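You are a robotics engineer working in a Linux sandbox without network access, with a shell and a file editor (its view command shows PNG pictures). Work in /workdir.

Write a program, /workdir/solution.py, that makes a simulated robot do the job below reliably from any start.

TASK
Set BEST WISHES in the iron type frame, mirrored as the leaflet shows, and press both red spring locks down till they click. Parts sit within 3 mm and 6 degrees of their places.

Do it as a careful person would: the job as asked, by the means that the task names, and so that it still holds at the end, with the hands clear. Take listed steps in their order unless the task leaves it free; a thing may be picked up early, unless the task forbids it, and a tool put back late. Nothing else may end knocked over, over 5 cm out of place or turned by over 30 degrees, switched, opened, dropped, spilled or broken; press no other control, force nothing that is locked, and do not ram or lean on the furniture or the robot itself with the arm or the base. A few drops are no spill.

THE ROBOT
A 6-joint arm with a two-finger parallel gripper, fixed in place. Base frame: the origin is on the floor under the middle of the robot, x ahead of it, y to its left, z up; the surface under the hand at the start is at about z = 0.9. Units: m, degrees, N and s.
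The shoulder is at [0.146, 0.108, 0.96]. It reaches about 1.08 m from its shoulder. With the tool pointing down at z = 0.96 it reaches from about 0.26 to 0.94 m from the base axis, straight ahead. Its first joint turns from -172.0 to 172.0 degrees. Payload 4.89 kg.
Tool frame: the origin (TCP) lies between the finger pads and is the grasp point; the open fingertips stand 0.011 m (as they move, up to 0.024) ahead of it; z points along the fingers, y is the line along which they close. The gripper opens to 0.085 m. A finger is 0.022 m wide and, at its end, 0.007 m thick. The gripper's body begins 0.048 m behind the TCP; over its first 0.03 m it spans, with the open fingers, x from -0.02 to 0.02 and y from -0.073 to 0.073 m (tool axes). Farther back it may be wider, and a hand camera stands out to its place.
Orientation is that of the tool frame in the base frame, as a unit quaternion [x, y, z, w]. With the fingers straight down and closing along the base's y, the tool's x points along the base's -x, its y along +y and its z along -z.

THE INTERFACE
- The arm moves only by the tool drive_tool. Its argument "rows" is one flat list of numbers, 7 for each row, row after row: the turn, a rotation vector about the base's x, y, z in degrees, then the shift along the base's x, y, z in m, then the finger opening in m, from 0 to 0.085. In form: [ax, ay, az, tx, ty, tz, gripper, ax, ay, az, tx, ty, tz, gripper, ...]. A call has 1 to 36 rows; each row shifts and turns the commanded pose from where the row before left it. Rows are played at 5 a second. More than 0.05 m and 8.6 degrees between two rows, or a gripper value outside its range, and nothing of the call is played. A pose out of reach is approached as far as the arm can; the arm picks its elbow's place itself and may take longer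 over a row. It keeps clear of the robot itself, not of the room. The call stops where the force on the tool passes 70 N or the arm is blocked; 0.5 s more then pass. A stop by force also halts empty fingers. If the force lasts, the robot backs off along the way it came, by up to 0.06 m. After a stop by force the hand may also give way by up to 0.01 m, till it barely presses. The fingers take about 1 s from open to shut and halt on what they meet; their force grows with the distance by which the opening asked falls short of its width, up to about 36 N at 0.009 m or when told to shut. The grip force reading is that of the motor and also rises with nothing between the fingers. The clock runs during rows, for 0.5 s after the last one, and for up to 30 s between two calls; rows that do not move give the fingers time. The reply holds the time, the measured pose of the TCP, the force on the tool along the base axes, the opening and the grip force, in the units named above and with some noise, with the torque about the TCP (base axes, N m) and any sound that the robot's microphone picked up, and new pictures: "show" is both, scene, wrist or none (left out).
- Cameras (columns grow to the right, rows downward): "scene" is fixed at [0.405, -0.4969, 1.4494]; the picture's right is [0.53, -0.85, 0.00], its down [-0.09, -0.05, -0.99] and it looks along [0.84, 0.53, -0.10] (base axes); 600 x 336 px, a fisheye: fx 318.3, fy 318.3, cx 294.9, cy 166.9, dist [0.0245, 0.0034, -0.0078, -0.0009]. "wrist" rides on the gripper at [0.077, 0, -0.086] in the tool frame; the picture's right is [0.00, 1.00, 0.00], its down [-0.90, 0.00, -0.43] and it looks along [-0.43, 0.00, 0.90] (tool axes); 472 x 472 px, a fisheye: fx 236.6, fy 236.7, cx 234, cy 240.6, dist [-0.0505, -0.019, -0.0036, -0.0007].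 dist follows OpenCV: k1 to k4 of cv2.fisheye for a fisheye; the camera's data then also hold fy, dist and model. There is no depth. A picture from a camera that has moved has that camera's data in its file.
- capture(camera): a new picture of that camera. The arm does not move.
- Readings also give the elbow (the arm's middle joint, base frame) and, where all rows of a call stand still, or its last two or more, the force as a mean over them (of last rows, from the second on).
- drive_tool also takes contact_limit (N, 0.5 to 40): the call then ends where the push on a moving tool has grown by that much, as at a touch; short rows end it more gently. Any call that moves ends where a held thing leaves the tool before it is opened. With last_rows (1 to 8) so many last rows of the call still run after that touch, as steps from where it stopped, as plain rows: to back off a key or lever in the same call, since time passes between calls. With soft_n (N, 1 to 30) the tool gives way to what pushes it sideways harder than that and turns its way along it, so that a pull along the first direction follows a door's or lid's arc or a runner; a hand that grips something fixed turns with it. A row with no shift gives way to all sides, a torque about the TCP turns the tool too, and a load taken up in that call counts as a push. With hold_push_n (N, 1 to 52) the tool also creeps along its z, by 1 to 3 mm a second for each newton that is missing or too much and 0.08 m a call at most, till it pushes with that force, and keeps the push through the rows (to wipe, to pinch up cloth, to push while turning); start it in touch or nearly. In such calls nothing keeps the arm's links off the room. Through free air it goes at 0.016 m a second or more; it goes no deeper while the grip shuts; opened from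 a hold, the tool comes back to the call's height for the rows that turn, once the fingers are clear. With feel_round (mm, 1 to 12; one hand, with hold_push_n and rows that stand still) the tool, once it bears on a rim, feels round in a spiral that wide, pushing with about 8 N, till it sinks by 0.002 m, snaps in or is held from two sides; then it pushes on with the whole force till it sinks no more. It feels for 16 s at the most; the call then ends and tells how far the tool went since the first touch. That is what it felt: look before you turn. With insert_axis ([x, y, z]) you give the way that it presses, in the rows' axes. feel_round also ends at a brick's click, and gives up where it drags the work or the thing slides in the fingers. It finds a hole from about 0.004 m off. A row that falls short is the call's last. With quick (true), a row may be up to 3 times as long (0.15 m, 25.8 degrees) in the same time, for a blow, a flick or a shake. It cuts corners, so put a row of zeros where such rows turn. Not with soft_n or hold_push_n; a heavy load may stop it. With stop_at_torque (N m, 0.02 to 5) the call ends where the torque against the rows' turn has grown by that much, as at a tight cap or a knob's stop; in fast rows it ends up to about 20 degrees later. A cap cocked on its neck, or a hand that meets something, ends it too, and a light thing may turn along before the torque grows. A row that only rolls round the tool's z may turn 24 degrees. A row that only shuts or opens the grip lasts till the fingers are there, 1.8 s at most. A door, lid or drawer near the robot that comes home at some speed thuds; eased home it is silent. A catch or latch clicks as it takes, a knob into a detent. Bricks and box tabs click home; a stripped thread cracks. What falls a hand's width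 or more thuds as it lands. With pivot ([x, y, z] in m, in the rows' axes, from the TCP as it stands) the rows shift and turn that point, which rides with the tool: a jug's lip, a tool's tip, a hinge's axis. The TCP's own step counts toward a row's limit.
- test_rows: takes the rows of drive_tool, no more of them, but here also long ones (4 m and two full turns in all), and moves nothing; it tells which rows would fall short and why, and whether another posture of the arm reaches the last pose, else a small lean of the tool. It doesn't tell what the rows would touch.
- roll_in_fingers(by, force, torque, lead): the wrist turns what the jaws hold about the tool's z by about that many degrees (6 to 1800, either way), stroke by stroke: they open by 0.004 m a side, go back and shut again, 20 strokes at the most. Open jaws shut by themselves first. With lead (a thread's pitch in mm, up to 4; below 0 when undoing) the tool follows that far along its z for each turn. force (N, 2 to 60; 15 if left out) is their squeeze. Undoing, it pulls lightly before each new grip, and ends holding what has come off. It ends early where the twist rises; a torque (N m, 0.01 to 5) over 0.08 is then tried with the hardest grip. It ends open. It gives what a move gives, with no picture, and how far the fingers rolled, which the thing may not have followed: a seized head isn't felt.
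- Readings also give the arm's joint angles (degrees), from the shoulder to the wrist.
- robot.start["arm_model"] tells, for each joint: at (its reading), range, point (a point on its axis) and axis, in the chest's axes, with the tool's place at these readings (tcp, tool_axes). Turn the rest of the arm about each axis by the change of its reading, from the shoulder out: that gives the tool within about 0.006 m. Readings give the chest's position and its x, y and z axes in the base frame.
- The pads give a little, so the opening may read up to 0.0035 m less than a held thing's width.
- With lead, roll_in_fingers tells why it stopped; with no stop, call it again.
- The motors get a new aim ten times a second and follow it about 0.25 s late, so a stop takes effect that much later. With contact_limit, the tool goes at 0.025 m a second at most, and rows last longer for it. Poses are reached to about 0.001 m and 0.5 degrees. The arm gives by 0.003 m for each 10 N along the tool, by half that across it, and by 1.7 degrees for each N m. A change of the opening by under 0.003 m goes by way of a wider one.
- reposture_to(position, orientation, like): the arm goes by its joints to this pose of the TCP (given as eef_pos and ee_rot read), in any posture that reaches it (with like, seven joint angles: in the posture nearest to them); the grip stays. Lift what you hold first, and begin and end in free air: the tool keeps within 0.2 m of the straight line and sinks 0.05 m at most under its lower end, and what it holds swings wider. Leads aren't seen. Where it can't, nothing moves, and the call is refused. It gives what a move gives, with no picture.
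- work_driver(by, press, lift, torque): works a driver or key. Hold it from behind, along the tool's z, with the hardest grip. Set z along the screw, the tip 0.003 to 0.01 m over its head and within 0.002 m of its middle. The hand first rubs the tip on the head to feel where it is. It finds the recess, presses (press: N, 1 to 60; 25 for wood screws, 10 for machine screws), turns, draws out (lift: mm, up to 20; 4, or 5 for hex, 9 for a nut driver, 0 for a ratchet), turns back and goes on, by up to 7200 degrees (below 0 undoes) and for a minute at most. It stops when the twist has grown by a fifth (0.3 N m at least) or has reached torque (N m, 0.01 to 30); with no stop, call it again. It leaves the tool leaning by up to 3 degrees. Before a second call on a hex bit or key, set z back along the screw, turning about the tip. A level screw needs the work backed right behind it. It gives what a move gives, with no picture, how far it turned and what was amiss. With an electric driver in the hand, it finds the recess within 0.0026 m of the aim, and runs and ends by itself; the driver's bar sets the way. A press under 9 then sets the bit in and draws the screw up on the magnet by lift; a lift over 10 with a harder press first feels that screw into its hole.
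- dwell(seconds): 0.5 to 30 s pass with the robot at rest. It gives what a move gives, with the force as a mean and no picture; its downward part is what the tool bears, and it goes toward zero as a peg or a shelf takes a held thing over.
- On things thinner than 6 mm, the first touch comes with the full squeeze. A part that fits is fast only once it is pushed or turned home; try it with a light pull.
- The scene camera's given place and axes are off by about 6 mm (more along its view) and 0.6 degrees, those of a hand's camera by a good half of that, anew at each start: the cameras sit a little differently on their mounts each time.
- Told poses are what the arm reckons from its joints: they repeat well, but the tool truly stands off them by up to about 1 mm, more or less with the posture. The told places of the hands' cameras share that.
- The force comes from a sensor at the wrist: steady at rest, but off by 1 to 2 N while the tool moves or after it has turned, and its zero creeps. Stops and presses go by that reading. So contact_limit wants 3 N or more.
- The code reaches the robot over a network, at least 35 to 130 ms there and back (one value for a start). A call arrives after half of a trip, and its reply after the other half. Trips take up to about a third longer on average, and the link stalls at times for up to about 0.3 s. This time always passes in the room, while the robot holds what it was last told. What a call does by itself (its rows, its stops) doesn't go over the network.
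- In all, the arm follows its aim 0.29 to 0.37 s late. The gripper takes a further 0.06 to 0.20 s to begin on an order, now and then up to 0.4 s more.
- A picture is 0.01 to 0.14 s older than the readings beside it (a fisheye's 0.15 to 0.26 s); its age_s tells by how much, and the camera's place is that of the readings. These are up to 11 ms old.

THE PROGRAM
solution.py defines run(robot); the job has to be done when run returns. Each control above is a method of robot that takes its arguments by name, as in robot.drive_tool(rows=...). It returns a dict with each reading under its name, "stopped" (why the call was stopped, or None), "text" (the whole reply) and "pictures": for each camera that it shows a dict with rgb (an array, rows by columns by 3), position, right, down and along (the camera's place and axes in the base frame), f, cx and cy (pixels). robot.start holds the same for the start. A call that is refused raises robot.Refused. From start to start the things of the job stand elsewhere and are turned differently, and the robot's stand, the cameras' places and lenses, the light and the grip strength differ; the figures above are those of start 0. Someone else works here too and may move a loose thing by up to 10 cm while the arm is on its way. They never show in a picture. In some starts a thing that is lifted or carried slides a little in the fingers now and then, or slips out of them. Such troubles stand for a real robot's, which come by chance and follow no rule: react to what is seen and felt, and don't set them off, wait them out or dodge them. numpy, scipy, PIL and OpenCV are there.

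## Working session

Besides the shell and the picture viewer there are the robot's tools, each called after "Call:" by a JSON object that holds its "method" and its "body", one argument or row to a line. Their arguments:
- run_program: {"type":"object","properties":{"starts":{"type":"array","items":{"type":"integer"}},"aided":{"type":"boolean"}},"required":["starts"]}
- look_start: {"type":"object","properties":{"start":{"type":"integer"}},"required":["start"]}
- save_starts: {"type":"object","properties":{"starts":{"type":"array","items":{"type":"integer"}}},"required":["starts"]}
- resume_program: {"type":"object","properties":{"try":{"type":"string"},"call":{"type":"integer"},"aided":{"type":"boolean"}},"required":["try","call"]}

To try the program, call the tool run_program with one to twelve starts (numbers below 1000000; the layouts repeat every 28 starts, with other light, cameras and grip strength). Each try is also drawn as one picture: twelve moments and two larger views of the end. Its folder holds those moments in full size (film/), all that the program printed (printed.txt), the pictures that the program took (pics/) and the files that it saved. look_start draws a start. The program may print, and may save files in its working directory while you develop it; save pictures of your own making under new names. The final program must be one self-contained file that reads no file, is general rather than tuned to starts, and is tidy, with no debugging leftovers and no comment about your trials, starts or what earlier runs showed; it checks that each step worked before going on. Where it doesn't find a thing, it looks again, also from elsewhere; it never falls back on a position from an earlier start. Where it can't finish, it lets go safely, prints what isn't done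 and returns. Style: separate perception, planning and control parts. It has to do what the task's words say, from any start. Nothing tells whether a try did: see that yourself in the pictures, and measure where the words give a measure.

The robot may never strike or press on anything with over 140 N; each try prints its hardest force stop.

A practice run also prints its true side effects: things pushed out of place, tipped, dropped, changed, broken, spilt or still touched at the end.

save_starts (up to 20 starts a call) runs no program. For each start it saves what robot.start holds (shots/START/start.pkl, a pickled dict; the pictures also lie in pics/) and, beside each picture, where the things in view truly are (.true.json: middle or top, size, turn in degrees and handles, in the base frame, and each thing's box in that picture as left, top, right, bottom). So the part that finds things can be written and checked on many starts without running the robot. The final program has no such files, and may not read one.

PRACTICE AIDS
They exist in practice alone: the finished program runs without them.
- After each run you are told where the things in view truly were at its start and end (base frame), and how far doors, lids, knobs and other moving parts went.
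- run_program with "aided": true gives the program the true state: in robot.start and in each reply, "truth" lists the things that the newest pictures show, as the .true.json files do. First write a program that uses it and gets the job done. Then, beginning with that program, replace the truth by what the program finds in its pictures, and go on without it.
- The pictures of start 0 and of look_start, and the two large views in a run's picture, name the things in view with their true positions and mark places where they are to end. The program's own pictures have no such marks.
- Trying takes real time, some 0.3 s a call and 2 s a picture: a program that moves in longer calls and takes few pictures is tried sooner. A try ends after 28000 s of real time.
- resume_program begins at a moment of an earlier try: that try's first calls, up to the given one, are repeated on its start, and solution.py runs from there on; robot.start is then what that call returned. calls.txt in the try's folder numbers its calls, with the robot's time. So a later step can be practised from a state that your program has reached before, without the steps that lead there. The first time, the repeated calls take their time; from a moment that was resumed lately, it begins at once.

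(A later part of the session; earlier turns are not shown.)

```bash
cd /workdir; cat src/f_plan.py src/g_arm.py
```

```text
# ----------------------------------------------------------------------------
# Planning
# ----------------------------------------------------------------------------

def hand_rotation(heading, lean=0.0):
    """Fingers down and the camera looking along the heading; a lean tips the fingers that way."""
    return turn(UP * heading) @ turn((0, 180 - lean, 0))


def heading_of(pose):
    return wrap(bearing(pose.R[:, 1]) - 90)


def camera_at(position, heading, lean=0.0):
    """The tool pose that brings the wrist camera to a position."""
    rotation = hand_rotation(heading, lean)
    return Pose(rotation, position - rotation @ CAMERA)


def in_sight(tool, point):
    """Whether the wrist camera sees a point well, past the fingers."""
    ray = unit(tool.inverse()(point) - CAMERA)
    return ray @ CAMERA_AXIS > 0.64 and ray[0] > -0.66 * ray[2]


class Kinematics:
    """The arm's joints, to tell which tool poses it can take."""

    MARGINS = np.array([5, 5, 14, 5, 40, 4])

    def __init__(self, start):
        model = start["arm_model"]
        joints = [i for i, axis in enumerate(model["axis"]) if np.any(axis)]
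        chest = np.array(start["chest position"])
        self.axes = unit(np.array(model["axis"])[joints])
        self.points = 1000 * (np.array(model["point"])[joints] + chest)
        self.readings = np.array(model["at"])[joints]
        self.ranges = np.array(model["range"])[joints]
        self.tool = Pose(tool_pose(start).R, 1000 * (np.array(model["tcp"]) + chest))

    def forward(self, angles):
        """The tool pose, its Jacobian and the places of the joints."""
        link, axes, points = Pose(), [], []
        for axis, point, angle in zip(self.axes, self.points, angles - self.readings):
            axes.append(link.R @ axis)
            points.append(link(point))
            rotation = turn(axis * angle)
            link = link * Pose(rotation, point - rotation @ point)
        tool = link * self.tool
        return tool, np.c_[np.cross(axes, tool.t - np.array(points)) / 1000, axes].T, np.array(points)

    def swing(self, position):
        """Roughly the first joint's angle with the hand over a position."""
        def angle(point):
            arm = (point - self.points[0])[:2]
            offset = (self.tool.t - self.points[0]) @ self.axes[1]
            return bearing(arm) - np.degrees(np.arcsin(np.clip(offset / np.linalg.norm(arm), -1, 1)))
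        return self.readings[0] + wrap(angle(position) - angle(self.tool.t))

    def solve(self, pose):
        """The places of the joints with the tool at a pose; None if the arm cannot take it."""
        angles = self.readings.copy()
        angles[0] = self.swing(pose.t)
        angles[5] = wrap(angles[0] - heading_of(pose))
        for _ in range(25):
            tool, jacobian, joints = self.forward(angles)
            error = np.r_[(pose.t - tool.t) / 1000, cv2.Rodrigues(pose.R @ tool.R.T)[0].ravel()]
            if abs(error).max() < 3e-4:
                inside = (angles > self.ranges[:, 0] + self.MARGINS) & (angles < self.ranges[:, 1] - self.MARGINS)
                return joints if inside.all() else None
            step = np.linalg.solve(jacobian.T @ jacobian + 1e-5 * np.eye(6), jacobian.T @ error)
            angles += np.degrees(step) * min(1, 0.35 / abs(step).max())
        return None

    def path(self, start, end, stride):
        """Poses from start to end, turning the way round that the last joint can follow."""
        first, last = (self.swing(p.t) + wrap(heading_of(p) - self.swing(p.t)) for p in (start, end))
        tilted = turn(UP * -first) @ start.R
        tilt = turn_vector(turn(UP * -last) @ end.R @ tilted.T)
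        count = max(np.linalg.norm(end.t - start.t) / stride, (abs(last - first) + np.linalg.norm(tilt)) / 8)
        return [Pose(turn(UP * (first + k * (last - first))) @ turn(k * tilt) @ tilted,
                     start.t + k * (end.t - start.t)) for k in np.linspace(0, 1, int(count) + 2)[1:]]


class Bench:
    """What is known of the work place: the table's height, the frame, the leaflet and the parts."""

    def __init__(self):
        self.table = 900.0
        self.frame = None
        self.origin = None      # where the frame was first found; the work area lies round that
        self.leaflet = None
        self.slots = layout()
        self.loose = []
        self.seated = []        # with their poses in the frame
        self.ruled_out = []     # places where a supposed block did not bear a closer look

    @property
    def safe_height(self):
        return max([self.table + HEADROOM] + [p.centre[2] + p.reach(UP) + 7 for p in self.loose])

    def tall_gap(self, points):
        """The room between some points and the leaflet, or what stands behind and beside it."""
        if self.leaflet is None:
            return np.inf
        (width, length, lean), (right, back) = LEAFLET, WORK_AREA[1]
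        sheet = self.leaflet * Pose(turn((-lean, 0, 0)))
        boxes = [(sheet, (-width / 2 - 3, -3, -80), (width / 2 + 3, 150, length)),
                 (self.origin, (right + 90, 130, -100), (2000, 2000, 300)),
                 (self.origin, (-2000, back + 35, -100), (2000, 2000, 2000))]
        return min(box_distance(points, box) for box in boxes)

    def screens(self, eye, point):
        """Whether something tall hides a point, or what is close round it, from an eye."""
        return self.tall_gap(np.linspace(point, eye, 24)) < min(10, self.tall_gap(point[None]) - 1)

    def low_obstacles(self, ignore):
        boxes = [(self.frame, (-PLATE[0], -PLATE[1], 0), PLATE),
                 (self.origin, (WORK_AREA[1][0] + 10, -2000, 0), (2000, 2000, 20))]
        for axis, side in itertools.product((0, 1), (-1, 1)):
            low, high = [-CHASE[0], -CHASE[1], 0], [*CHASE, RIM]
            low[axis], high[axis] = sorted((side * POCKET[axis], side * CHASE[axis]))
            boxes.append((self.frame, low, high))
        others = [p for p in self.loose if ignore is None or apart(p.centre, ignore.centre) > 1]
        return boxes + [part.box for part in others + [slot.within(self.frame) for slot in self.seated]]

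    def clearance(self, tool, opening, ignore=None):
        """The room between the hand at a pose and everything else."""
        points = tool(hand_points(round(opening)))
        low = points[points[:, 2] < self.safe_height + 17]
        gaps = [self.tall_gap(points) - 3]
        if len(low):
            behind_tips = (tool.t - low) @ tool.R[:, 2] > 25
            gaps.append(np.min(low[:, 2] - self.table - np.where(behind_tips, TRAY_RIM, -5)))
            gaps += [box_distance(low, box) for box in self.low_obstacles(ignore)]
        return min(gaps)

    def closing_room(self, grasp):
        """The room between all that the fingers sweep as they close and everything else."""
        tip, half = fingertip_reach(grasp.width), grasp.opening / 2
        points = grasp.tool(box_points((-FINGER / 2, -half, tip - 20), (FINGER / 2, half, tip), 3))
        return min(box_distance(points, box) for box in self.low_obstacles(grasp.part))

    def is_laid_out(self, points):
        """Whether points lie on the bare strip in front of the frame, between the trays."""
        places = self.origin.inverse()(points)[:, :2]
        return bool(np.all((places > FRONT_STRIP[0]) & (places < FRONT_STRIP[1])))

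    def crowding(self, part, ignore):
        """How hemmed in a part would be on that strip, or near to the table's edge; infinite if it does not fit."""
        points = part.pose(box_points(*part.box[1:], 8))
        gaps = np.array([box_distance(points, box) for box in self.low_obstacles(ignore)])
        if not self.is_laid_out(points) or gaps.min() < 6:
            return np.inf
        return np.maximum(45 - gaps, 0).sum() - self.origin.inverse()(part.centre)[1] / 4

    def could_be_loose(self, point):
        """Whether a find lies in the work area, and is neither print on the leaflet nor set already."""
        place, in_frame = self.origin.inverse()(point)[:2], self.frame.inverse()(point)
        return (np.all((place > WORK_AREA[0]) & (place < WORK_AREA[1])) and self.tall_gap(point[None]) > 2
                and not any(np.all(abs(in_frame - slot.centre) < (6, 6, 12)) for slot in self.seated))

    def accounts_for(self, point):
        """Whether whatever shows at a point needs no further look."""
        return (not self.could_be_loose(point) or any(apart(point, place) < 8 for place in self.ruled_out)
                or any(box_distance(point[None], part.box) < 3 for part in self.loose if part.is_certain))

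    def ground(self):
        """The boxes that a fallen part could rest on."""
        doubtful = [part.pose for part in self.loose if part.tumbles or not part.is_certain]
        return [box for box in self.low_obstacles(None) if box[0] not in doubtful]

    def lacks(self, kind):
        """How many parts of a kind are not accounted for; of each spare letter there is one."""
        needed, seated = (sum(slot.kind is kind for slot in slots) for slots in (self.slots, self.seated))
        return max(1, needed) - seated - sum(part.is_certain for part in self.stock(kind))

    def at(self, point):
        return next((part for part in self.loose if apart(part.centre, point) < 11), None)

    def note(self, parts):
        """Take in new finds; they replace what was believed to be in their places, unless they are doubtful."""
        for part in (p for p in parts if self.could_be_loose(p.centre)):
            there = [p for p in self.loose if apart(p.centre, part.centre) < 11]
            if self.lacks(part.kind) < 1 and not any(p.kind is part.kind and p.is_certain for p in there):
                part.score = min(part.score, SURE)
            if part.is_certain or not any(p.is_certain for p in there):
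                self.loose = [part] + [p for p in self.loose if p not in there]

    def forget(self, part):
        self.loose = [p for p in self.loose if apart(p.centre, part.centre) > 1]

    def rule_out(self, part):
        self.forget(part)
        self.ruled_out.append(part.centre)

    def stock(self, kind):
        return [part for part in self.loose if part.kind is kind]

    def strays(self):
        """The loose parts that lie in or on the frame's pocket, from right to left."""
        places = [(self.frame.inverse()(part.centre), part) for part in self.loose if part.is_certain]
        return [part for (x, y, _), part in sorted(places, key=lambda pair: -pair[0][0])
                if abs(x) < CHASE[0] + 5 and abs(y) < CHASE[1] + 5]


class Grasp:
    """The fingers round a part: closing along a level direction, with their tips at a point."""

    def __init__(self, part, rotation, tips):
        self.part, self.width = part, 2 * part.reach(rotation[:, 1])
        self.opening = self.width + 11
        self.tool = Pose(rotation, part.centre + tips - rotation[:, 2] * fingertip_reach(self.width))
        self.hold = part.within(self.tool.inverse())


def backed_off(tool, height):
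    """The tool some height higher, on a line between the vertical and its own axis."""
    way = tool.R[:, 0] * tool.R[2, 0] + tool.R[:, 2] * (tool.R[2, 2] - 1)
    return tool.moved(way * height / way[2])


def tip_level(part, rotation, up, depth):
    """Where the fingertips stand along the up of a resting part, so that they miss the ground."""
    half = part.reach(up)
    return up * max(half - depth, FINGER / 2 * abs(rotation[:, 0] @ up) + 1.8 - half)


def setting_grasps(part):
    """Grasps of an upright part that leave its foot and its left side free for the frame."""
    overhang, depth = (0, 9) if part.kind is BAR else (FINGER / 2 + 1 - part.kind.size[0] / 2, 7)
    for twin in (part, part.moved(0, UP * 180))[:1 + part.kind.symmetric]:
        for heading in (twin.pose.yaw, twin.pose.yaw + 180):
            rotation = hand_rotation(heading)
            yield Grasp(twin, rotation, twin.pose.R[:, 0] * overhang + tip_level(twin, rotation, UP, depth))


def closing_axes(part, steepest):
    """The directions, up to some slope, along which the fingers can close on a part's faces."""
    return [side * axis for axis, size in zip(part.pose.R.T, part.kind.size) for side in (1, -1)
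            if abs(axis[2]) < np.sin(np.radians(steepest)) and size < 60]


def lifting_grasps(part, lean, skew=0):
    """Grasps that are only good for carrying; with a skew they hold a block by two of its edges."""
    skews, offsets = ({0}, (0, -22, 22, -44, 44)) if part.kind is BAR else ({skew, -skew}, (0, -6, 6))
    for axis, twist, offset, depth in itertools.product(
            closing_axes(part, 50), skews, offsets, (14, 10, 7) if part.is_slanted else [10]):
        along = towards(bearing(axis) - 90 + twist)
        rotation = turn(along * np.degrees(np.arcsin(axis[2]))) @ hand_rotation(bearing(along), lean)
        level = tip_level(part, rotation, np.cross(along, rotation[:, 1]), depth)
        yield Grasp(part, rotation, along * (offset + 5 * np.tan(np.radians(lean))) + level)


def tumbling_grasps(part, lean, final_lean):
    """Grasps that bring a part a quarter turn nearer to standing if the hand's lean is changed.

    A bar that lies on its side can only get there by way of standing on its end."""
    for heading in (bearing(axis) - 90 for axis in closing_axes(part, 10)):
        rotation = hand_rotation(heading, lean)
        final_up = rotation @ hand_rotation(heading, final_lean)[2]
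        if (final_up - UP) @ part.pose.R[:, 2] > 0.5 or part.reach(final_up) > 50:
            yield Grasp(part, rotation, sum(tip_level(part, rotation, up, 52) for up in (UP, final_up)))


class Planner:
    """Chooses view points, grasps, places to put parts down and the ways between them."""

    LEANS = (0, -15, 15, -30, 28, -42, 40, -54)
    SKEWS = (0, 12, 24, 36, 45)
    TUMBLES = ((-50, 40), (40, -50), (-55, 35), (35, -55))

    def __init__(self, kinematics, bench):
        self.kinematics, self.bench = kinematics, bench
        self.obstructed = []    # tool poses that the hand could not get to

    def reaches(self, tool):
        """Whether the arm can take a pose, with its forearm and wrist off all tall things."""
        joints = self.kinematics.solve(tool)
        if joints is None:
            return False
        elbow, *wrist = joints[2:5]
        return self.bench.tall_gap(np.r_[np.linspace(elbow, wrist[0], 8), np.linspace(*wrist, 3)]) > 65

    def free(self, tool, opening, room):
        return self.bench.clearance(tool, opening) > room and self.reaches(tool)

    def lookout(self, target, eye, heading):
        """A tool pose with the target in sight, and the camera as near to an eye point as can be."""
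        inward = unit((self.kinematics.points[0] - eye) * [1, 1, 0])
        aside = unit((target - self.bench.leaflet((0, 120, 0))) * [1, 1, 0])
        swings = (0, 30, -30, 60, -60, 90, -90, 120, -120, 150, -150, 180)
        for pull in (0, 25, 50, 80, 120, 170, 240):
            eyes = [eye + pull * inward + dodge * aside for dodge in range(0, 200, 20)]
            clear = next((e for e in eyes if not self.bench.screens(e, target)), eyes[0])
            for lean, swing in itertools.product((0, -20, 20, -40), swings):
                tool = camera_at(clear, heading + swing, lean)
                if in_sight(tool, target) and self.free(tool, 85, 8):
                    return tool
        return None

    def route(self, start, goal, opening, load):
        """Waypoints up to a safe height, across and down, with a detour if that is needed."""
        def raised(tool):
            lowest = tool(hand_points(round(opening)))[:, 2].min()
            if load:
                held = load.within(tool)
                lowest = min(lowest, held.centre[2] - held.reach(UP))
            return tool.moved(UP * max(0, self.bench.safe_height - lowest))

        def over(waypoints):
            return [raised(p) for a, b in itertools.pairwise(waypoints) for p in self.kinematics.path(a, b, 38)]

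        ends = first, last = raised(start), raised(goal)
        courses = [[first.t, last.t]]
        if origin := self.bench.origin:
            back = [end.t - origin.R[:, 1] * max(0, origin.inverse()(end.t)[1]) for end in ends]
            hub = origin((0, -60, 120))
            courses += [back, [hub, hub], [back[0], hub, hub, back[1]]]
        stances = [end.R for end in ends], [hand_rotation(heading_of(end)) for end in ends]
        detours = [[raised(Pose(stance[2 * k // len(course)], point)) for k, point in enumerate(course)]
                   for course, stance in itertools.product(courses, stances)]
        for detour in [[]] + detours[1:]:
            poses = over([first, *detour, last])
            if all(self.free(pose, opening, 2) for pose in poses[:-1]):
                break
        return [first, *poses, goal]

    def room(self, tool, opening, part):
        """The hand's clearance on its way in to a tool pose; below zero if it cannot go there."""
        if any(np.linalg.norm(tool.t - other.t) < 3 and np.trace(tool.R.T @ other.R) > 2.95
               for other in self.obstructed):
            return -1.0
        gap = np.inf
        for height in (0, 8, 30):
            gap = min(gap, self.bench.clearance(backed_off(tool, height), opening, part))
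            if gap < 0 or height != 8 and not self.reaches(backed_off(tool, 1.5 * height)):
                return -1.0
        return gap

    def best_grasp(self, grasps, hand, least):
        """The grasp with the most room, up to plenty, and then with the least turn of the hand."""
        costs = []
        for grasp in grasps:
            grasp.opening = grasp.width + (11 if least > 1 else 6)
            room = self.room(grasp.tool, grasp.opening, grasp.part)
            if room > least and (room := min(room, self.bench.closing_room(grasp))) > least:
                costs.append((abs(wrap(heading_of(grasp.tool) - heading_of(hand))) / 90 - min(room, 6), grasp))
        return min(costs, key=lambda pair: pair[0])[1] if costs else None

    def is_handy(self, part, original):
        """Whether a part could be gripped for its next step if it were moved from its original place."""
        if part.is_slanted:
            grasps = lifting_grasps(part, 0)
        elif part.tumbles:
            grasps = (grasp for family, _ in self.ways_to_tumble(part) for grasp in family)
        else:
            grasps = setting_grasps(part)
        return any(self.room(grasp.tool, grasp.opening, original) > 2 for grasp in grasps)

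    def rest_for(self, hold, lean, hand):
        """The tool pose that stands a held part on a bare spot in front of the frame."""
        bench, original, costs = self.bench, hold.within(hand), []
        for heading in bench.origin.yaw + np.arange(0, 360, 45):
            stance = Pose(hand_rotation(heading, lean))
            held = hold.within(stance)
            for spot in bench.origin(lattice(range(-80, 81, 20), range(-200, -100, 16), [0])):
                tool = stance.moved(spot + UP * held.reach(UP) - held.centre)
                cost = bench.crowding(hold.within(tool), original) + abs(wrap(heading - heading_of(hand))) / 30
                costs += [(cost, tool)] * bool(np.isfinite(cost))
        tools = [tool for _, tool in sorted(costs, key=lambda pair: pair[0])[:120]]
        for choosy, tool in itertools.product((True, False), tools):
            if self.room(tool, 45, original) > 4 and (not choosy or self.is_handy(hold.within(tool), original)):
                return tool
        return None

    def ways_to_tumble(self, part):
        return ((tumbling_grasps(part, lean, final_lean), final_lean) for lean, final_lean in self.TUMBLES)

    def ways_to_move(self, part):
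        """Families of grasps, the most useful first, each with the hand's lean for putting down."""
        is_known = part.score > READ or self.bench.is_laid_out(part.centre[None])
        if part.tumbles in (1, 2) and part.kind is not BAR and is_known:
            yield from self.ways_to_tumble(part)
        for skew, lean in itertools.product(self.SKEWS, self.LEANS):
            yield lifting_grasps(part, lean, skew), lean
            if not (skew or lean or part.tumbles):
                yield setting_grasps(part), 0

    def first_way(self, ways, hand, least):
        """The first grasp that there is room for, and the tool pose for putting its part down."""
        for grasps, final_lean in ways:
            grasp = self.best_grasp(grasps, hand, least)
            if grasp and (rest := self.rest_for(grasp.hold, final_lean, grasp.tool)):
                return grasp, rest
        return None, None

    def transfer(self, parts, slot, hand):
        """A grasp of one of the parts, and where to put that down; None there stands for the slot."""
        for least in (2.0, 0.3):
            for part in (p for p in parts if slot and not p.tumbles):
                grasps = [g for g in setting_grasps(part)
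                          if self.reaches(self.bench.frame * slot.pose * g.hold.pose.inverse())]
                if grasp := self.best_grasp(grasps, hand, least):
                    return grasp, None
            grasp, rest = self.first_way(itertools.chain(*map(self.ways_to_move, parts)), hand, least)
            if grasp:
                break
        return grasp, rest


# ----------------------------------------------------------------------------
# Control
# ----------------------------------------------------------------------------

STILL = ((0, 0, 0), (0, 0, 0))
FRAME_LOOKOUT = camera_at(np.array([-50, 0, 175]), 0)


class Slip(Exception):
    """The held part has left the fingers."""


class Bump(Exception):
    """The robot stopped in what should have been free air."""


class Failure(Exception):
    """The job cannot be taken any further."""


def retried(step):
    """Take a step, and take it anew if the hand bumps into something."""
    for _ in range(2):
        with contextlib.suppress(Bump):
            return step()
    return step()


class Arm:
    """Moves of the tool in the base frame, and what the robot tells of them."""

    def __init__(self, robot):
        self.robot, self.reply = robot, robot.start
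        self.kinematics = Kinematics(robot.start)
        self.opening = 85.0
        self.load = None        # the held part, in the tool's axes
        self.lost = None        # a part that has slipped out, where it was last held
        self.clicks = 0

    @property
    def pose(self):
        return tool_pose(self.reply)

    @property
    def width(self):
        return 1000 * self.reply["grip_width"]

    def play(self, steps, **options):
        """Play (turn, shift) steps; tells whether the robot stopped on the way."""
        rows = [[*spin, *np.divide(shift, 1000), self.opening / 1000] for spin, shift in steps]
        for first in range(0, len(rows), 36):
            self.reply = self.robot.drive_tool(rows=np.ravel(rows[first:first + 36]).tolist(), **options)
            self.clicks += any(word in str(self.reply.get("heard")) for word in ("snap", "click"))
            stop = self.reply["stopped"]
            if self.load and (self.width < min(self.load.kind.size) - 4 or "left the tool" in str(stop)):
                self.lost, self.load = self.load.within(self.pose), None
                raise Slip
            if stop:
                return True
        return False

    def follow(self, poses, stride, rest=0, **options):
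        track = [self.pose]
        for pose in poses:
            if np.linalg.norm(pose.t - track[-1].t) > 0.05 or np.trace(pose.R.T @ track[-1].R) < 2.99999:
                track += self.kinematics.path(track[-1], pose, stride)
        steps = [(turn_vector(b.R @ a.R.T), b.t - a.t) for a, b in itertools.pairwise(track)]
        return self.play(steps + [STILL] * rest, **options)

    def move(self, *poses, rest=0):
        if self.follow(poses, 40, rest):
            why = self.reply["stopped"]
            self.play([((0, 0, 0), UP * 10)])
            raise Bump(why)

    def shift(self, shift, rest=0):
        self.move(self.pose.moved(shift), rest=rest)

    def feel(self, goal, force, stride=2.0):
        """Move gently to a pose; tells whether the tool met something."""
        return self.follow([goal], stride, contact_limit=force)

    def steer(self, goal, across):
        """Settle at a pose, most exactly along one direction."""
        for _ in range(5):
            error = goal.t - self.pose.t
            if (abs(error @ across) < 0.38 and np.linalg.norm(error[:2]) < 1.0
                    and abs(wrap(goal.yaw - self.pose.yaw)) < 0.6):
                return
            self.move(goal, rest=1)

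    def grip(self, opening):
        self.opening = min(opening, 85.0)
        self.play([STILL])

    def release(self, opening):
        self.load = None
        self.grip(opening)

    def capture(self):
        return {**self.reply, **self.robot.capture(camera="wrist")}
```

```bash
cd /workdir; cat src/d_parts.py
```

```text
# ----------------------------------------------------------------------------
# Perception: standing parts
# ----------------------------------------------------------------------------

SLIDING = np.array([(3, 0, 0, 0, 0, 0), (0, 3, 0, 0, 0, 0), (0, 0, 0, 0, 0, 8)], float)
STANDING = np.vstack([SLIDING, (0, 0, 3, 0, 0, 0)])


def standardised(values):
    values = values - values.mean(-1, keepdims=True)
    return values / np.maximum(np.linalg.norm(values, axis=-1, keepdims=True), 1e-6)


class Match:
    """Compares a view with the way that a part's mark should look in it."""

    def __init__(self, view, part, blur=0.0):
        self.view, self.lettered = view, part.kind.lettered
        eye = part.pose.inverse()(view.camera.t)
        pixel = np.linalg.norm(eye) / view.picture["f"]
        facing = unit(eye) if self.lettered else unit(view.camera.t - part.pose.t)
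        self.usable = facing[2] > 0.45 and not view.screened(view.camera.t, part.pose.t)
        if self.usable:
            points, pattern = part.kind.pattern(eye, max(0.5, pixel), np.hypot(0.75 * pixel, blur))
            clear = view.shows(part.pose(points))
            self.usable = clear.mean() > (0.85 if self.lettered else 0.5)
        if self.usable:
            self.points = points[clear]
            x, y = self.points[:, :2].T
            shading = [x ** 0, x, y, x * x, x * y, y * y] if self.lettered else [x ** 0]
            self.shading = np.linalg.qr(np.transpose(shading))[0]
            self.mark = pattern[clear] > pattern[clear].mean()
            self.pattern = self.detail(pattern[clear])

    def detail(self, values):
        """What is left of some values without their smooth shading, scaled to unit length."""
        return unit(values - self.shading @ (values @ self.shading))

    def errors(self, pose):
        seen = self.view.sample("ink" if self.lettered else "redness", pose(self.points))
        return self.detail(seen) - self.pattern

    def score(self, pose):
        return float(1 - (self.errors(pose) ** 2).sum() / 2)


def usable_matches(views, part, blur=0.0):
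    return [match for match in (Match(view, part, blur) for view in views) if match.usable]


def agreement(matches, pose, slack=0.0):
    """The views' mean score for a pose, each with some slack in its place; the nearest count the most."""
    poses = [pose.moved(slack * towards(angle)) for angle in range(0, 360, 60) if slack] + [pose]
    weights = [np.linalg.norm(match.view.camera.t - pose.t) ** -6 for match in matches]
    return float(np.average([max(map(m.score, poses)) for m in matches], weights=weights)) if matches else 0.0


def fit_part(views, part, freedoms, blur=0.0):
    """Refine a part's pose. Each freedom is a row of a shift and a turn, as large as is likely."""
    matches = usable_matches(views, part, blur)
    if not matches:
        return Part(part.kind, part.pose)

    def placed(amounts):
        return part.pose.moved(*np.split(amounts @ freedoms, 2))

    def errors(amounts):
        return np.concatenate([m.errors(placed(amounts)) for m in matches] + [0.02 * amounts])

    def slopes(amounts):
        return np.array([errors(amounts + step) - errors(amounts - step)
                         for step in 0.04 * np.eye(len(amounts))]).T / 0.08

    pose = placed(least_squares(errors, np.zeros(len(freedoms)), slopes, xtol=1e-3, ftol=1e-4, max_nfev=15).x)
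    if part.kind is BAR:    # only its ends tell how far along it lies, too little for the solver
        pose = max((pose.moved(pose.R[:, 0] * slide) for slide in np.linspace(-4, 4, 41)),
                   key=lambda slid: agreement(matches, slid))
    return Part(part.kind, pose, agreement(matches, pose))


def has_colours(view, part):
    """Whether a mark is dark on warm wood if it is a letter, and as red as it should be if not."""
    match = Match(view, part)
    if not match.usable:
        return False
    points = part.pose(match.points)
    mark, ground = points[match.mark], points[~match.mark]
    if part.kind.lettered:
        return (view.sample("warmth", ground).mean() > 0.15
                and view.sample("bare", mark).mean() < 0.8 * view.sample("bare", ground).mean())
    excess = np.median(view.sample("redness", mark)) - view.wood_redness
    return excess > 0.45 if part.kind is LOCK else 0.12 < excess < 0.6


def has_ends(view, part):
    """Whether a letter's strokes stop where they should, as the line of an edge would not."""
    match = Match(view, part)
    slid = [match.score(part.pose.moved(part.pose.R[:, 1] * way)) for way in (-9, 9)] if match.usable else [1]
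    return max(slid) < part.score - 0.12


def distinct(parts):
    """The best of each cluster of parts found at one place."""
    kept = []
    for part in sorted(parts, key=lambda p: -p.evidence):
        if all(apart(part.centre, other.centre) > 11 for other in kept):
            kept.append(part)
    return kept


def peaks(strength, least, spacing):
    """Row and column of each local maximum over a least strength, the strongest first."""
    found = np.argwhere((strength == ndimage.maximum_filter(strength, spacing)) & (strength > least))
    return found[np.argsort(-strength[tuple(found.T)])]


@functools.cache
def letter_bank():
    """Each letter at each turn, on a patch of 29 by 29 mm: labels, masks and patterns."""
    patch = level_grid((0, 0), 0, 14).reshape(-1, 3)
    labels, masks, patterns = [], [], []
    for kind in LETTERS.values():
        for yaw in range(0, 180 if kind.symmetric else 360, 10):
            local = patch @ turn(UP * yaw)
            mask = (abs(local[:, :2]) <= kind.half).all(1)
            pattern = np.zeros(len(patch))
            pattern[mask] = standardised(kind.ink(local[mask], blur=0.8))
            labels.append((kind, yaw))
            masks.append(mask)
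            patterns.append(pattern)
    return labels, np.float32(masks).T, np.float32(patterns).T


def find_letters(view, grid):
    """Upright blocks whose tops lie about at the height of a level grid of 1 mm."""
    light = view.sample("bare", grid)
    ink = cv2.GaussianBlur(inkiness(light, view.sample("warmth", grid), 7) * view.shows(grid), (0, 0), 4)
    labels, masks, patterns = letter_bank()
    windows = np.lib.stride_tricks.sliding_window_view(np.pad(light - light.mean(), 19, "edge"), (29, 29))
    found = []
    for row, column in peaks(ink, 0.02, 13)[:60]:
        patches = windows[row:row + 11, column:column + 11].reshape(121, -1)
        spread = (patches ** 2) @ masks - (patches @ masks) ** 2 / masks.sum(0)
        scores = -(patches @ patterns) / np.sqrt(np.maximum(spread, 9 * masks.sum(0)))
        guesses = {}
        for index in np.argsort(scores.max(0))[-30:]:
            (kind, yaw), place = labels[index], scores[:, index].argmax()
            position = grid[row, column] + [place // 11 - 5, place % 11 - 5, 0]
            guesses[kind] = Part(kind, Pose.level(position, yaw), scores[place, index])
        guesses = sorted((g for g in guesses.values() if g.score > 0.55), key=lambda g: -g.evidence)
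        found += [fit_part([view], guess, SLIDING) for guess in guesses[:2] if has_colours(view, guess)]
    return distinct(part for part in found if part.score > 0.75 and has_ends(view, part))


def find_red_parts(view, grid):
    """Locks and bars whose tops lie about at the height of a level grid of 1 mm."""
    redness = cv2.GaussianBlur(view.sample("redness", grid), (0, 0), 1.5)
    clear = view.shows(grid)
    count, blobs = cv2.connectedComponents(np.uint8(clear & (redness > view.wood_redness + 0.16)))
    found = []
    for cells in (np.argwhere(blobs == k) for k in range(1, count)):
        if not 120 < len(cells) < 4000:
            continue
        spreads, axes = np.linalg.eigh(np.cov(cells.T))
        position, yaw = grid[0, 0] + [*cells.mean(0), 0], bearing(axes[:, 1])
        if spreads[1] > 20 ** 2:
            guesses = [Part(BAR, Pose.level(position, yaw))]
        else:
            guesses = [Part(LOCK, Pose.level(position, yaw + k)) for k in (0, 45, 90, 135)]
        found += [fit_part([view], fit_part([view], g, SLIDING, blur=2), SLIDING) for g in guesses]
    return distinct(part for part in found if part.score > 0.75 and has_colours(view, part))


def triangulate(first, views, part, table):
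    """Slide a part along its ray in the first view till all views agree, and refine it there."""
    ray, level = part.pose.t - first.camera.t, table + part.kind.size[2]
    tries = [part.moved(ray * (z - part.pose.t[2]) / ray[2]) for z in level + np.arange(-3, 38, 1.0)]
    matches = usable_matches(views, part, blur=0.7)
    scores = np.array([[m.score(t.pose) for m in matches] for t in tries])
    best = (np.maximum(scores, 0.4) ** 2).sum(1).argmax()
    agreeing, drop = [m.view for m, score in zip(matches, scores[best]) if score > 0.55], np.inf
    if len(agreeing) > 1:
        part = fit_part(agreeing, tries[best], STANDING)
        drop = min((part.pose.t[2] - level - floor for floor in FLOORS), key=abs)
    if abs(drop) < 2.5:
        part = fit_part(agreeing, part.moved(-ray * drop / ray[2]), SLIDING)
    score = agreement(usable_matches(views, part), part.pose, SLACK)
    return Part(part.kind, part.pose, score if abs(drop) < 2.5 else 0.87 * score)


def find_parts(views, table, centre=None, reach=190):
    """The upright parts that the views show, under each camera or round a given centre."""
    found = []
    for view in views:
        grid = level_grid(view.camera.t if centre is None else centre, table + 23, reach)
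        for part in find_letters(view, grid) + find_red_parts(view, grid):
            if not any(p.kind is part.kind and p.score > 0.85 and apart(p.centre, part.centre) < 6 for p in found):
                found.append(triangulate(view, views, part, table))
    return distinct(part for part in found if part.score > 0.76)


# ----------------------------------------------------------------------------
# Perception: fallen parts
# ----------------------------------------------------------------------------

CORNERS = lattice((-1, 1), (-1, 1), (-1, 1))
NORMALS = np.r_[np.eye(3), -np.eye(3)]
EDGES = np.argwhere(np.triu(CORNERS @ CORNERS.T == 1))
FACES = np.array([np.flatnonzero(CORNERS @ normal > 0) for normal in NORMALS])
BORDERS = np.float32([[set(edge) <= set(face) for edge in EDGES] for face in FACES])
OVER_FACE = np.float32([np.kron((1 - u, u), (1 - v, v)) for u, v in lattice(*[(0.22, 0.5, 0.78)] * 2)])
QUARTER_TURNS = np.round(Rotation.create_group("O").as_matrix())
SEARCH_STAGES = ((400, 20, 1.3, 0), (200, 25, 1.0, 0), (100, 30, 0.7, 1), (40, 50, 0.5, 1),
                 (20, 60, 0.3, 2), (8, 100, 0.18, 2), (3, 150, 0.09, 2))


def side_kernels(half, yaw):
    """For each side of a level rectangle, its outward direction and a kernel that averages along it."""
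    local = (level_grid((0, 0), 0, 17) @ turn(UP * yaw))[..., :2]
    for axis, side in itertools.product((0, 1), (-1, 1)):
        line = (np.clip(1 - abs(local[..., axis] - side * half[axis]), 0, 1)
                * np.clip(half[1 - axis] - 1 - abs(local[..., 1 - axis]), 0, 1))
        yield np.float32(side * turn(UP * yaw)[:2, axis]), np.float32(line / line.sum())


def find_plain_faces(views, grid, half):
    """Middles and contrasts of rectangles on a level grid that are brighter than all round them.

    For each side, those views count the most that look at the shaded wall under it."""
    slopes, weights = 0, 0
    for view in views:
        sight = np.float32(np.moveaxis(unit(view.camera.t - grid), 2, 0))
        trust = cv2.erode(np.float32(view.shows(grid)), np.ones((5, 5))) * sight[2] ** 3
        weight = trust * np.r_[0.9 * sight[:2] / np.maximum(np.hypot(*sight[:2]), 0.3), np.ones_like(sight[2:])]
        light = cv2.GaussianBlur(np.log(np.maximum(view.sample("light", grid), 4)), (0, 0), 0.8)
        slopes, weights = slopes + weight[:, None] * np.clip(np.gradient(light), -0.09, 0.09), weights + weight

    def fall(outward, kernel):
        blend = np.float32([*outward, 1])
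        slope = np.tensordot(np.outer(blend, outward), slopes) / (np.tensordot(blend, weights, 1) + 0.05)
        return np.maximum(cv2.filter2D(-slope, -1, kernel), 0)

    yaws = np.arange(0, 90 if np.ptp(half) < 0.6 else 180, 7.5)
    contrast = np.max([np.prod([fall(*side) for side in side_kernels(half, yaw)], 0) ** 0.25 for yaw in yaws], 0)
    return [(grid[i, j], contrast[i, j]) for i, j in peaks(contrast, 0.05, 15)]


def is_plain_wood(views, point):
    points = point + lattice((-3, 0, 3), (-3, 0, 3), [0])
    seeing = [view for view in views if view.shows(points).all()]
    warmth = [view.sample("warmth", points).min() for view in seeing]
    redness = [view.sample("redness", points).mean() - view.wood_redness for view in seeing]
    return len(seeing) > 1 and np.median(warmth) > 0.08 and np.median(redness) < 0.12


def find_lying_blocks(views, kind, table, centre, reach):
    """Places where a block of a kind's size may lie with plain wood on top, each with its strength."""
    found = []
    for axis, floor in itertools.product((0, 1), (0, TRAY_FLOOR)):
        grid = level_grid(centre, table + floor + kind.body[axis], reach)
        found += [(top - UP * kind.body[axis] / 2, contrast)
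                  for top, contrast in find_plain_faces(views, grid, np.delete(kind.body, axis) / 2)
                  if is_plain_wood(views, top)]
    return found


def find_marks(views, kind, table, centre, reach):
    """Places where the views agree on some ink, or on red, each with its strength."""
    layers = np.array([level_grid(centre, table + z, reach, 2) for z in range(3, 28, 4)])
    total, weight = 0, 0.1
    for view in views:
        trust = view.shows(layers) * unit(view.camera.t - layers)[..., 2] ** 3
        total, weight = total + trust * view.sample("stain" if kind.lettered else "blush", layers), weight + trust
    strength = total / weight
    blobs, count = ndimage.label(strength > (0.18 if kind.lettered else 0.09))
    return [(np.average(layers[blobs == k], 0, strength[blobs == k] ** 4), strength[blobs == k].max())
            for k in range(1, count + 1)]


class Patch:
    """A view's edges, by direction and at three degrees of blur, on a plane that faces the camera."""

    CELL = 0.5

    def __init__(self, view, kind, centre):
        self.half, self.eye, self.reach = kind.body / 2, view.camera.t, round(kind.size.max() / 2) + 34
        self.range, sight = np.linalg.norm(centre - self.eye), unit(centre - self.eye)
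        side = unit(np.cross(sight, (1, 0.01, 0)))
        self.axes = np.float32([side, np.cross(sight, side), sight])
        grid = centre + level_grid((0, 0), 0, self.reach, self.CELL) @ self.axes
        hidden = cv2.erode(np.float32(view.shows(grid)), np.ones((7, 7))) < 0.5
        light, warmth, redness = (view.sample(name, grid) for name in ("light", "warmth", "redness"))
        slopes = np.array([np.gradient(cv2.GaussianBlur(shade, (0, 0), 1.2), self.CELL)
                           for shade in (np.log(np.maximum(light, 4)), 1.5 * warmth, 2 * redness)])
        along = np.array([np.linalg.norm(np.tensordot(towards(angle)[:2], slopes, (0, 1)), axis=0)
                          for angle in range(0, 180, 15)], np.float32)
        edges = np.maximum(np.roll(along, 6, 0) - 1.5 * along, 0)
        edges = np.where(hidden, 0.2, edges / (edges + 0.05))
        self.edges = [np.array([cv2.GaussianBlur(cv2.dilate(e, np.ones((size, size))), (0, 0), size / 2)
                                for e in edges]) for size in (5, 3, 1)]
        plain = 0.08 / (cv2.GaussianBlur(np.linalg.norm(slopes, axis=(0, 1)), (0, 0), 1.5) + 0.08)
        if kind.lettered:
            plain *= np.clip((warmth - 0.1) / 0.15, 0, 1)
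            plain *= np.clip((view.wood_redness + 0.16 - redness) / 0.06, 0, 1)
        self.plain = np.where(hidden, 0.4, plain)

    def compare(self, rotations, middles, sharpness):
        """For many boxes: how strong each edge is, how much of it shows, and the like for plain faces."""
        corners = np.float32(middles[:, None] + CORNERS * self.half @ rotations.transpose(0, 2, 1) - self.eye)
        local = corners @ self.axes.T
        cells = np.clip((local[..., :2] * self.range / local[..., 2:] + self.reach) / self.CELL + 0.5,
                        0, len(self.plain) - 0.01)
        eyes = np.einsum("nij,ni->nj", rotations, self.eye - middles)
        facing = np.maximum(eyes @ NORMALS.T - np.tile(self.half, 2), 0) / self.range
        starts, runs = cells[:, EDGES[:, 0]], cells[:, EDGES[:, 1]] - cells[:, EDGES[:, 0]]
        angles = np.round(np.arctan2(runs[..., 1], runs[..., 0]) * 12 / np.pi).astype(int) % 12
        steps = np.float32(np.linspace(0.12, 0.88, 3 + 2 * sharpness))[:, None]
        rows, columns = np.moveaxis((starts[:, :, None] + steps * runs[:, :, None]).astype(int), -1, 0)
        edges = self.edges[sharpness][angles[..., None], rows, columns].mean(-1)
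        faces = self.plain[tuple(np.moveaxis((OVER_FACE @ cells[:, FACES]).astype(int), -1, 0))].mean(-1)
        return edges, np.minimum(4 * facing @ BORDERS, 1) * np.linalg.norm(runs, axis=-1), faces, facing


def box_scores(patches, rotations, middles, sharpness):
    """How well boxes are borne out by edges, and by plain wood on all faces but the letter's."""
    edges, lengths, faces, facing = map(np.array, zip(*(p.compare(rotations, middles, sharpness) for p in patches)))
    shown, plain = facing.sum(0) + 1e-6, (faces * facing).sum(0)
    others = np.arange(6) != np.where(shown > 0.3, plain / shown, 9).argmin(1)[:, None]
    return ((edges * lengths).sum((0, 2)) / lengths.sum((0, 2))
            + np.minimum((plain * others).sum(1) / (shown * others).sum(1), 0.55) / 2)


def fit_box(views, kind, centre, table, ground):
    """The pose, at any slant, in which a part's body best fits the views round a point, and its score.

    Many poses that rest on the ground are tried at random, and the best are varied in ever finer steps."""
    near = sorted((view for view in views if view.shows(centre + 8 * CORNERS).mean() > 0.7
                   and not view.screened(view.camera.t, centre)), key=lambda v: np.linalg.norm(v.camera.t - centre))
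    if len(near) < 2:
        return Pose(position=centre), 0.0
    patches, chance = [Patch(view, kind, centre) for view in near[:6]], np.random.default_rng(0)
    grid, skin = level_grid(centre, table, 100), box_points(-kind.body / 2, kind.body / 2, 12)
    heights = ground_heights(ground, grid)

    def gaps():
        points = middles[:, None] + skin @ rotations.transpose(0, 2, 1)
        cells = np.clip(points[..., :2] - grid[0, 0, :2] + 0.5, 0, len(grid) - 1).astype(int)
        return (points[..., 2] - heights[cells[..., 0], cells[..., 1]]).min(1)

    count = round(2600 * kind.size.max())
    rotations = Rotation.from_quat(chance.normal(size=(count, 4))).as_matrix()
    middles = np.c_[chance.normal(centre[:2], 9, (count, 2)),
                    chance.uniform(table + 3, heights[80:121, 80:121].max() + 24, count)]
    resting = abs(gaps() - 4) < 8
    rotations, middles = rotations[resting], middles[resting]
    scores = box_scores(patches, rotations, middles, 0)
    for kept, variants, step, sharpness in SEARCH_STAGES:
        parents = np.repeat(np.argsort(-scores)[:kept], variants)
        changes = chance.normal(0, step, (len(parents), 6))
        changes[::variants] = 0
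        rotations = rotations[parents] @ Rotation.from_rotvec(changes[:, 3:] / np.maximum(
            np.roll(kind.body, 1), np.roll(kind.body, 2)) * 2).as_matrix()
        middles = middles[parents] + changes[:, :3]
        scores = box_scores(patches, rotations, middles, sharpness) + 0.03 * np.minimum(gaps() + 3 - sharpness, 0)
        best = scores.reshape(-1, variants).argmax(1) + np.arange(0, len(scores), variants)
        rotations, middles, scores = rotations[best], middles[best], scores[best]
    return Pose(rotations[scores.argmax()], middles[scores.argmax()]), float(scores.max())


def letter_score(views, part):
    """How well the views show a block's letter, very near to where it should be."""
    along_face = np.c_[0.7 * part.pose.R.T[:2], np.zeros((2, 3))]
    fit = fit_part(views, fit_part(views, part, along_face, blur=1), along_face)
    return fit.score * (np.linalg.norm(fit.centre - part.centre) < 3 and any(has_colours(v, fit) for v in views))


def paint_score(views, part):
    """How well the views show the faces of a lock or the bar red where they should be, and only there."""
    half = part.kind.size / 2
    points = box_points(-half, half, 2.5)
    normals = np.sign(points) * np.isclose(abs(points), half)
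    on_face, painted = abs(normals).sum(1) == 1, points[:, 2] > half[2] - part.kind.relief - 0.1
    points, normals = part.pose(points - UP * half[2]), normals @ part.pose.R.T
    least, most = (0.3, np.inf) if part.kind is LOCK else (0.12, 0.6)
    seen, red = 0, 0
    for view in views:
        facing = on_face & view.shows(points) & ((unit(view.camera.t - points) * normals).sum(1) > 0.3)
        excess = view.sample("redness", points) - view.wood_redness
        seen, red = seen + facing, red + (facing & (excess > least) & (excess < most))
    right, wrong = (np.sum(red * where) / (np.sum(seen * where) + 1) for where in (painted, ~painted))
    return float(1 + right - wrong) / 2


def identify(views, box, kind, others=()):
    """The part that fills a box fitted for a kind, as its mark shows it to lie; else with its mark the lowest."""
    upmost = box.R[:, abs(box.R[2]).argmax()]
    flat = turn(np.degrees(np.cross(upmost * np.sign(upmost[2]), UP))) @ box.R
    rotation = flat if abs(flat - box.R)[2] @ kind.body < 4 else box.R
    guesses = [part_at(other, rotation @ quarter, box.t) for other in {kind, *others} for quarter in QUARTER_TURNS
               if other.lettered == kind.lettered and abs(abs(quarter) @ other.body - kind.body).max() < 1.7]
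    unread = min((g for g in guesses if g.kind is kind), key=lambda g: g.pose.R[2, 2])
    scored = [Part(g.kind, g.pose, (letter_score if kind.lettered else paint_score)(views, g)) for g in guesses]
    return max((part for part in scored if part.score > READ), key=lambda part: part.evidence, default=unread)


def find_fallen(views, kind, frame, centre, reach, ground, known):
    """Boxes that may hold a fallen part of a kind, away from known places; the likeliest first."""
    table, leads = frame.t[2], []
    for finder in (find_lying_blocks, find_marks)[not kind.lettered:]:
        places = []
        for place, _ in sorted(finder(views, kind, table, centre, reach), key=lambda pair: -pair[1]):
            places += [place] * (not known(place) and all(apart(place, other) > 10 for other in places))
        leads += places[:8]
    leads += [place for place in frame(lattice(range(-75, 76, 30), range(-45, 46, 30), [32]))
              if apart(place, centre) < reach and kind is not BAR]
    fits = sorted((fit_box(views, kind, lead, table, ground) for lead in leads), key=lambda fit: -fit[1])
    return [box for box, score in fits if score > 0.65
            and (kind.lettered or identify(views, box, kind).score > READ)]
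```

```bash
cd /workdir; cat src/z_log.py src/x_plan.py; cat tools/calls.py tools/crops.py tools/tr.sh tools/st.py tools/ed.py
```

```text
import pickle as _pickle, traceback as _tb, time as _time
np.set_printoptions(suppress=True, precision=1, linewidth=200)
class _Logger:
    def __init__(s, robot): s._r = robot; s.start = robot.start; s.Refused = robot.Refused; s.log = []; s.notes = []; s.lines = []; s.job = None
    def __getattr__(s, name):
        def call(**kw):
            cut = _inject(s, name, kw)
            r = getattr(s._r, name)(**kw)
            if cut: r['stopped'] = 'INJECTED: the held thing left the tool'
            s.log.append((name, kw, r))
            if r.get('heard') or (r.get('stopped') and ('contact_limit' not in kw or 'left' in r['stopped'])): _say('   !', r.get('heard'), str(r.get('stopped'))[:50], _fmt(tool_pose(r)))
            if name == 'capture' and s.job: s.notes.append((len(s.log), _state(s.job)))
            return r
        return call
_LOG = None
_PLAN = globals().get('_PLAN', {}); _RNG = np.random.default_rng(int(_time.time())); _DONE = collections.Counter()
def _inject(s, name, kw):
    load = s.job and s.job.arm.load
    if name != 'drive_tool' or not load or len(kw['rows']) < 7 * 6 or 'contact_limit' in kw: return False
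    p, most, lo, hi = _PLAN.get(load.kind.name, _PLAN.get('any', (0, 0, 0, 0)))
    if _DONE[load.kind.name] >= most or _RNG.random() > p: return False
    _DONE[load.kind.name] += 1
    rows = np.reshape(kw['rows'], (-1, 7)); k = int(np.clip(_RNG.uniform(lo, hi) * len(rows), 1, len(rows) - 1))
    rows = np.vstack([rows[:k + 1], np.zeros((4, 7))]); rows[k:k + 2, 6] = (s.job.arm.width + 14) / 1000; rows[k + 2:, 6] = 0
    kw['rows'] = rows.ravel().tolist(); return True
def _state(j):
    P = lambda p: p and (p.R, p.t)
    Q = lambda q: q and (q.kind.name, q.pose.R, q.pose.t, q.score)
    b = j.bench
    return dict(mount=j.scout.mount, load=Q(j.arm.load), table=b.table, frame=P(b.frame), origin=P(b.origin), leaflet=P(b.leaflet), loose=[Q(q) for q in b.loose], seated=[j.slots.index(q) for q in b.seated])
def _say(*a):
    t = next((r['time'] for _, _, r in _LOG.log[::-1] if r.get('time')), 0)
    _LOG.lines.append('c%d t%.0f ' % (len(_LOG.log), t or 0) + ' '.join(str(x) for x in a))
def _fmt(x):
    o = _LOG.job.bench.origin or Pose()
    if isinstance(x, Part):
        c = x.centre if x in _LOG.job.slots else o.inverse()(x.centre)
        return '%s%s%s %.2f' % (x.kind.name, '~' * x.tumbles, c, x.score)
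    if isinstance(x, Grasp): return 'G(%s h%.0f l%.0f w%.0f)' % (_fmt(x.part), wrap(heading_of(x.tool) - o.yaw), np.degrees(np.arcsin(x.tool.R[:, 2] @ towards(heading_of(x.tool)))), x.width)
    if isinstance(x, Pose): return str(o.inverse()(x.t))
    if isinstance(x, Kind): return x.name
    if isinstance(x, (bool, np.bool_)) or x is None: return str(x)
    if isinstance(x, (float, np.floating)): return '%.1f' % x
    return '.'
def _trace(cls, name, extra=None):
    f = getattr(cls, name)
    def g(self, *a, **k):
        t0 = _time.process_time()
        try: r = f(self, *a, **k)
        except Exception as e:
            _say(name, *map(_fmt, a), 'RAISED', repr(e)); raise
        dt = _time.process_time() - t0
        _say(name, *map(_fmt, a), '->', _fmt(r), extra(self, *a) if extra else '', 'cpu%.0f' % dt if dt > 3 else ''); return r
    setattr(cls, name, g)
def _seen(s, slot, views):
    due = slot.within(s.bench.frame); fr = STANDING if len(views) > 1 else SLIDING; q = fit_part(views, fit_part(views, due, fr, blur=1), fr)
    return '%.2f %s %.1f' % (q.score, (s.bench.frame.R.T @ (q.centre - due.centre)), wrap(q.pose.yaw - due.pose.yaw))
_stock = lambda s, *a: ' '.join(_fmt(p) for p in s.bench.loose if p.kind is a[0] or p.tumbles or p.score < SURE) and 0 or ' '.join(_fmt(p) for p in s.bench.loose if p.tumbles or p.score < SURE) + ' | ' + ''.join(sorted(p.kind.name[0] for p in s.bench.loose))
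for _n in ('find_frame', 'examine'): _trace(Scout, _n)
_fb = fit_box; _FITS = []
def fit_box(*a):
    r = _fb(*a); _FITS.append(r[1]); return r
_trace(Scout, 'examine_all_round', lambda s, *a: 'fit %.2f' % _FITS[-1])
_trace(Scout, 'calibrate', lambda s: '%s table %.1f' % (s.mount, s.bench.table))
for _n in ('take_stock', 'search_round', 'search_all'): _trace(Scout, _n, _stock)
_trace(Compositor, 'pick', lambda s, g: 'w%.1f' % s.arm.width)
for _n in ('put_down', 'put_aside', 'roll_over', 'press', 'close_up', 'proof'): _trace(Compositor, _n)
_trace(Compositor, 'lower_into', lambda s, slot: 'h%.1f' % s.height_over(slot))
_trace(Compositor, 'sits', _seen)
_trace(Compositor, 'pack', lambda s, slot: (s.arm.pose.t - s.over(slot, (0, 0, 0)).t) @ s.bench.frame.R)
_init = Compositor.__init__
def _new(self, robot): _init(self, robot); _LOG.job = self
Compositor.__init__ = _new
_run = run
def run(robot):
    global _LOG
    _LOG = _Logger(robot)
    try: _run(_LOG)
    except Exception: print(_tb.format_exc()[-700:])
    finally:
        _pickle.dump(dict(start=robot.start, log=_LOG.log, notes=_LOG.notes), open('log.pkl', 'wb'))
        open('trace.txt', 'w').write('\n'.join(_LOG.lines) + '\n')

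_PLAN = {'any': (0.2, 1, 0.0, 0.9), 'lock': (0.5, 1, 0.0, 0.9), 'bar': (0.6, 1, 0.0, 0.9)}
import sys; sys.path.insert(0,'tools')
from ds import *
D=pickle.load(open('runs/'+sys.argv[1].replace('runs/','')+'/log.pkl','rb')); np.set_printoptions(precision=1)
for rng in sys.argv[2:]:
    a,b=map(int,rng.split(':'))
    st=[s for i,s in D['notes'] if i<=b][-1]; F=Pose(*st['frame'])
    for i in range(a,b+1):
        n,kw,r=D['log'][i-1]
        if n=='capture': print(i,'capture'); continue
        p=F.inverse()*tool_pose(r)
        print(i,len(kw.get('rows',[]))//7,'cl',kw.get('contact_limit'),p.t,'h%.1f'%heading_of(p),'F',F.R.T@r['contact_force'],'w%.1f'%(1000*r['grip_width']),(r['stopped'] or '')[:60],r.get('heard') or '')
    print()
import sys; sys.path.insert(0,'tools')
from ds import *
# crops.py run:c1,c2..:x,y,z (origin frame) ... : one row per argument
rows=[]
for a in sys.argv[1:]:
    run,cs,p=a.split(':'); D,C=captures('runs/'+run); N=dict(D['notes']); C={r['call']:r for r in C}; ims=[]
    cs=[c for x in cs.split(',') for c in ([k for k in C if int(x.split('-')[0])<=k<=int(x.split('-')[-1])])]
    for c in cs:
        v=View(C[c],N[c]['mount']); P=Pose(*N[c]['origin'])(np.array(p.split(','),float)) if p!='tcp' else v.tool((0,0,20))
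        u=v.project(P); im=cv2.resize(cv2.getRectSubPix(v.rgb,(90,90),tuple(map(float,u))),None,fx=2.2,fy=2.2,interpolation=cv2.INTER_CUBIC)
        im=np.ascontiguousarray(np.clip(im*200/np.percentile(im,97),0,255)[...,::-1].astype(np.uint8)); cv2.putText(im,'c%d'%c,(3,14),0,.5,(0,255,255),1); ims.append(im)
    rows.append(ims)
n=max(map(len,rows)); cv2.imwrite('v/a.png',np.vstack([np.hstack(r+[r[0]*0]*(n-len(r))) for r in rows]))
#!/bin/bash
# tr.sh run... : the unusual lines of traces
for r in "$@"; do echo "== $r"; python - "$r" <<'P'
import sys,re
for l in open(sys.argv[1]+'/trace.txt'):
    w=l.split()
    if w[2] in('find_frame','calibrate') and int(w[0][1:])<25: continue
    if w[2]=='sits' and '-> True' in l and float(l.split('True')[1].split()[0])>.8: continue
    if w[2]=='pack' and abs(float(l.split('None [')[-1].split()[0]) if 'None [' in l else 9)<1.5: continue
    if w[2]=='lower_into' and '-> True' in l and float(w[-1][1:] if w[-1][0]=='h' else 9)<3.5: continue
    if w[2]=='pick' and '-> True' in l and ' l0 ' in l and '~' not in l: continue
    if w[2]=='examine' and 'None' not in l and '~' not in l and 'RAISED' not in l and float(l.split(']')[-1].split()[0])>.86: continue
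    if w[2] in('press',) or w[2]=='proof' and 'True' in l: continue
    print(re.sub(r' +',' ',l.rstrip()).replace('[ ','[')[:170])
P
done
import sys; sys.path.insert(0,'tools')
from ds import *
KINDS={**LETTERS,'lock':LOCK,'bar':BAR}
def state(run,call=None):
    D=pickle.load(open(run+'/log.pkl','rb')); st=[s for i,s in D['notes'] if call is None or i<=call][-1]
    b=Bench(); b.table=st['table']; b.frame=Pose(*st['frame']); b.origin=Pose(*st['origin']); b.leaflet=Pose(*st['leaflet'])
    b.loose=[Part(KINDS[n],Pose(R,t),s) for n,R,t,s in st['loose']]; S=b.slots; b.seated=[S[i] for i in st['seated']]
    return D,b,Planner(Kinematics(D['start']),b),S,st
def sub(path, a, b):
    path='/workdir/src/'+path; s=open(path).read(); assert s.count(a)==1,(path,a[:80],s.count(a)); open(path,'w').write(s.replace(a,b))
def between(path, a, b, new):
    path='/workdir/src/'+path; s=open(path).read(); assert s.count(a)==1,(path,a,s.count(a)); i=s.index(a); j=s.index(b,i+1) if b else len(s); open(path,'w').write(s[:i]+new+s[j:])
```

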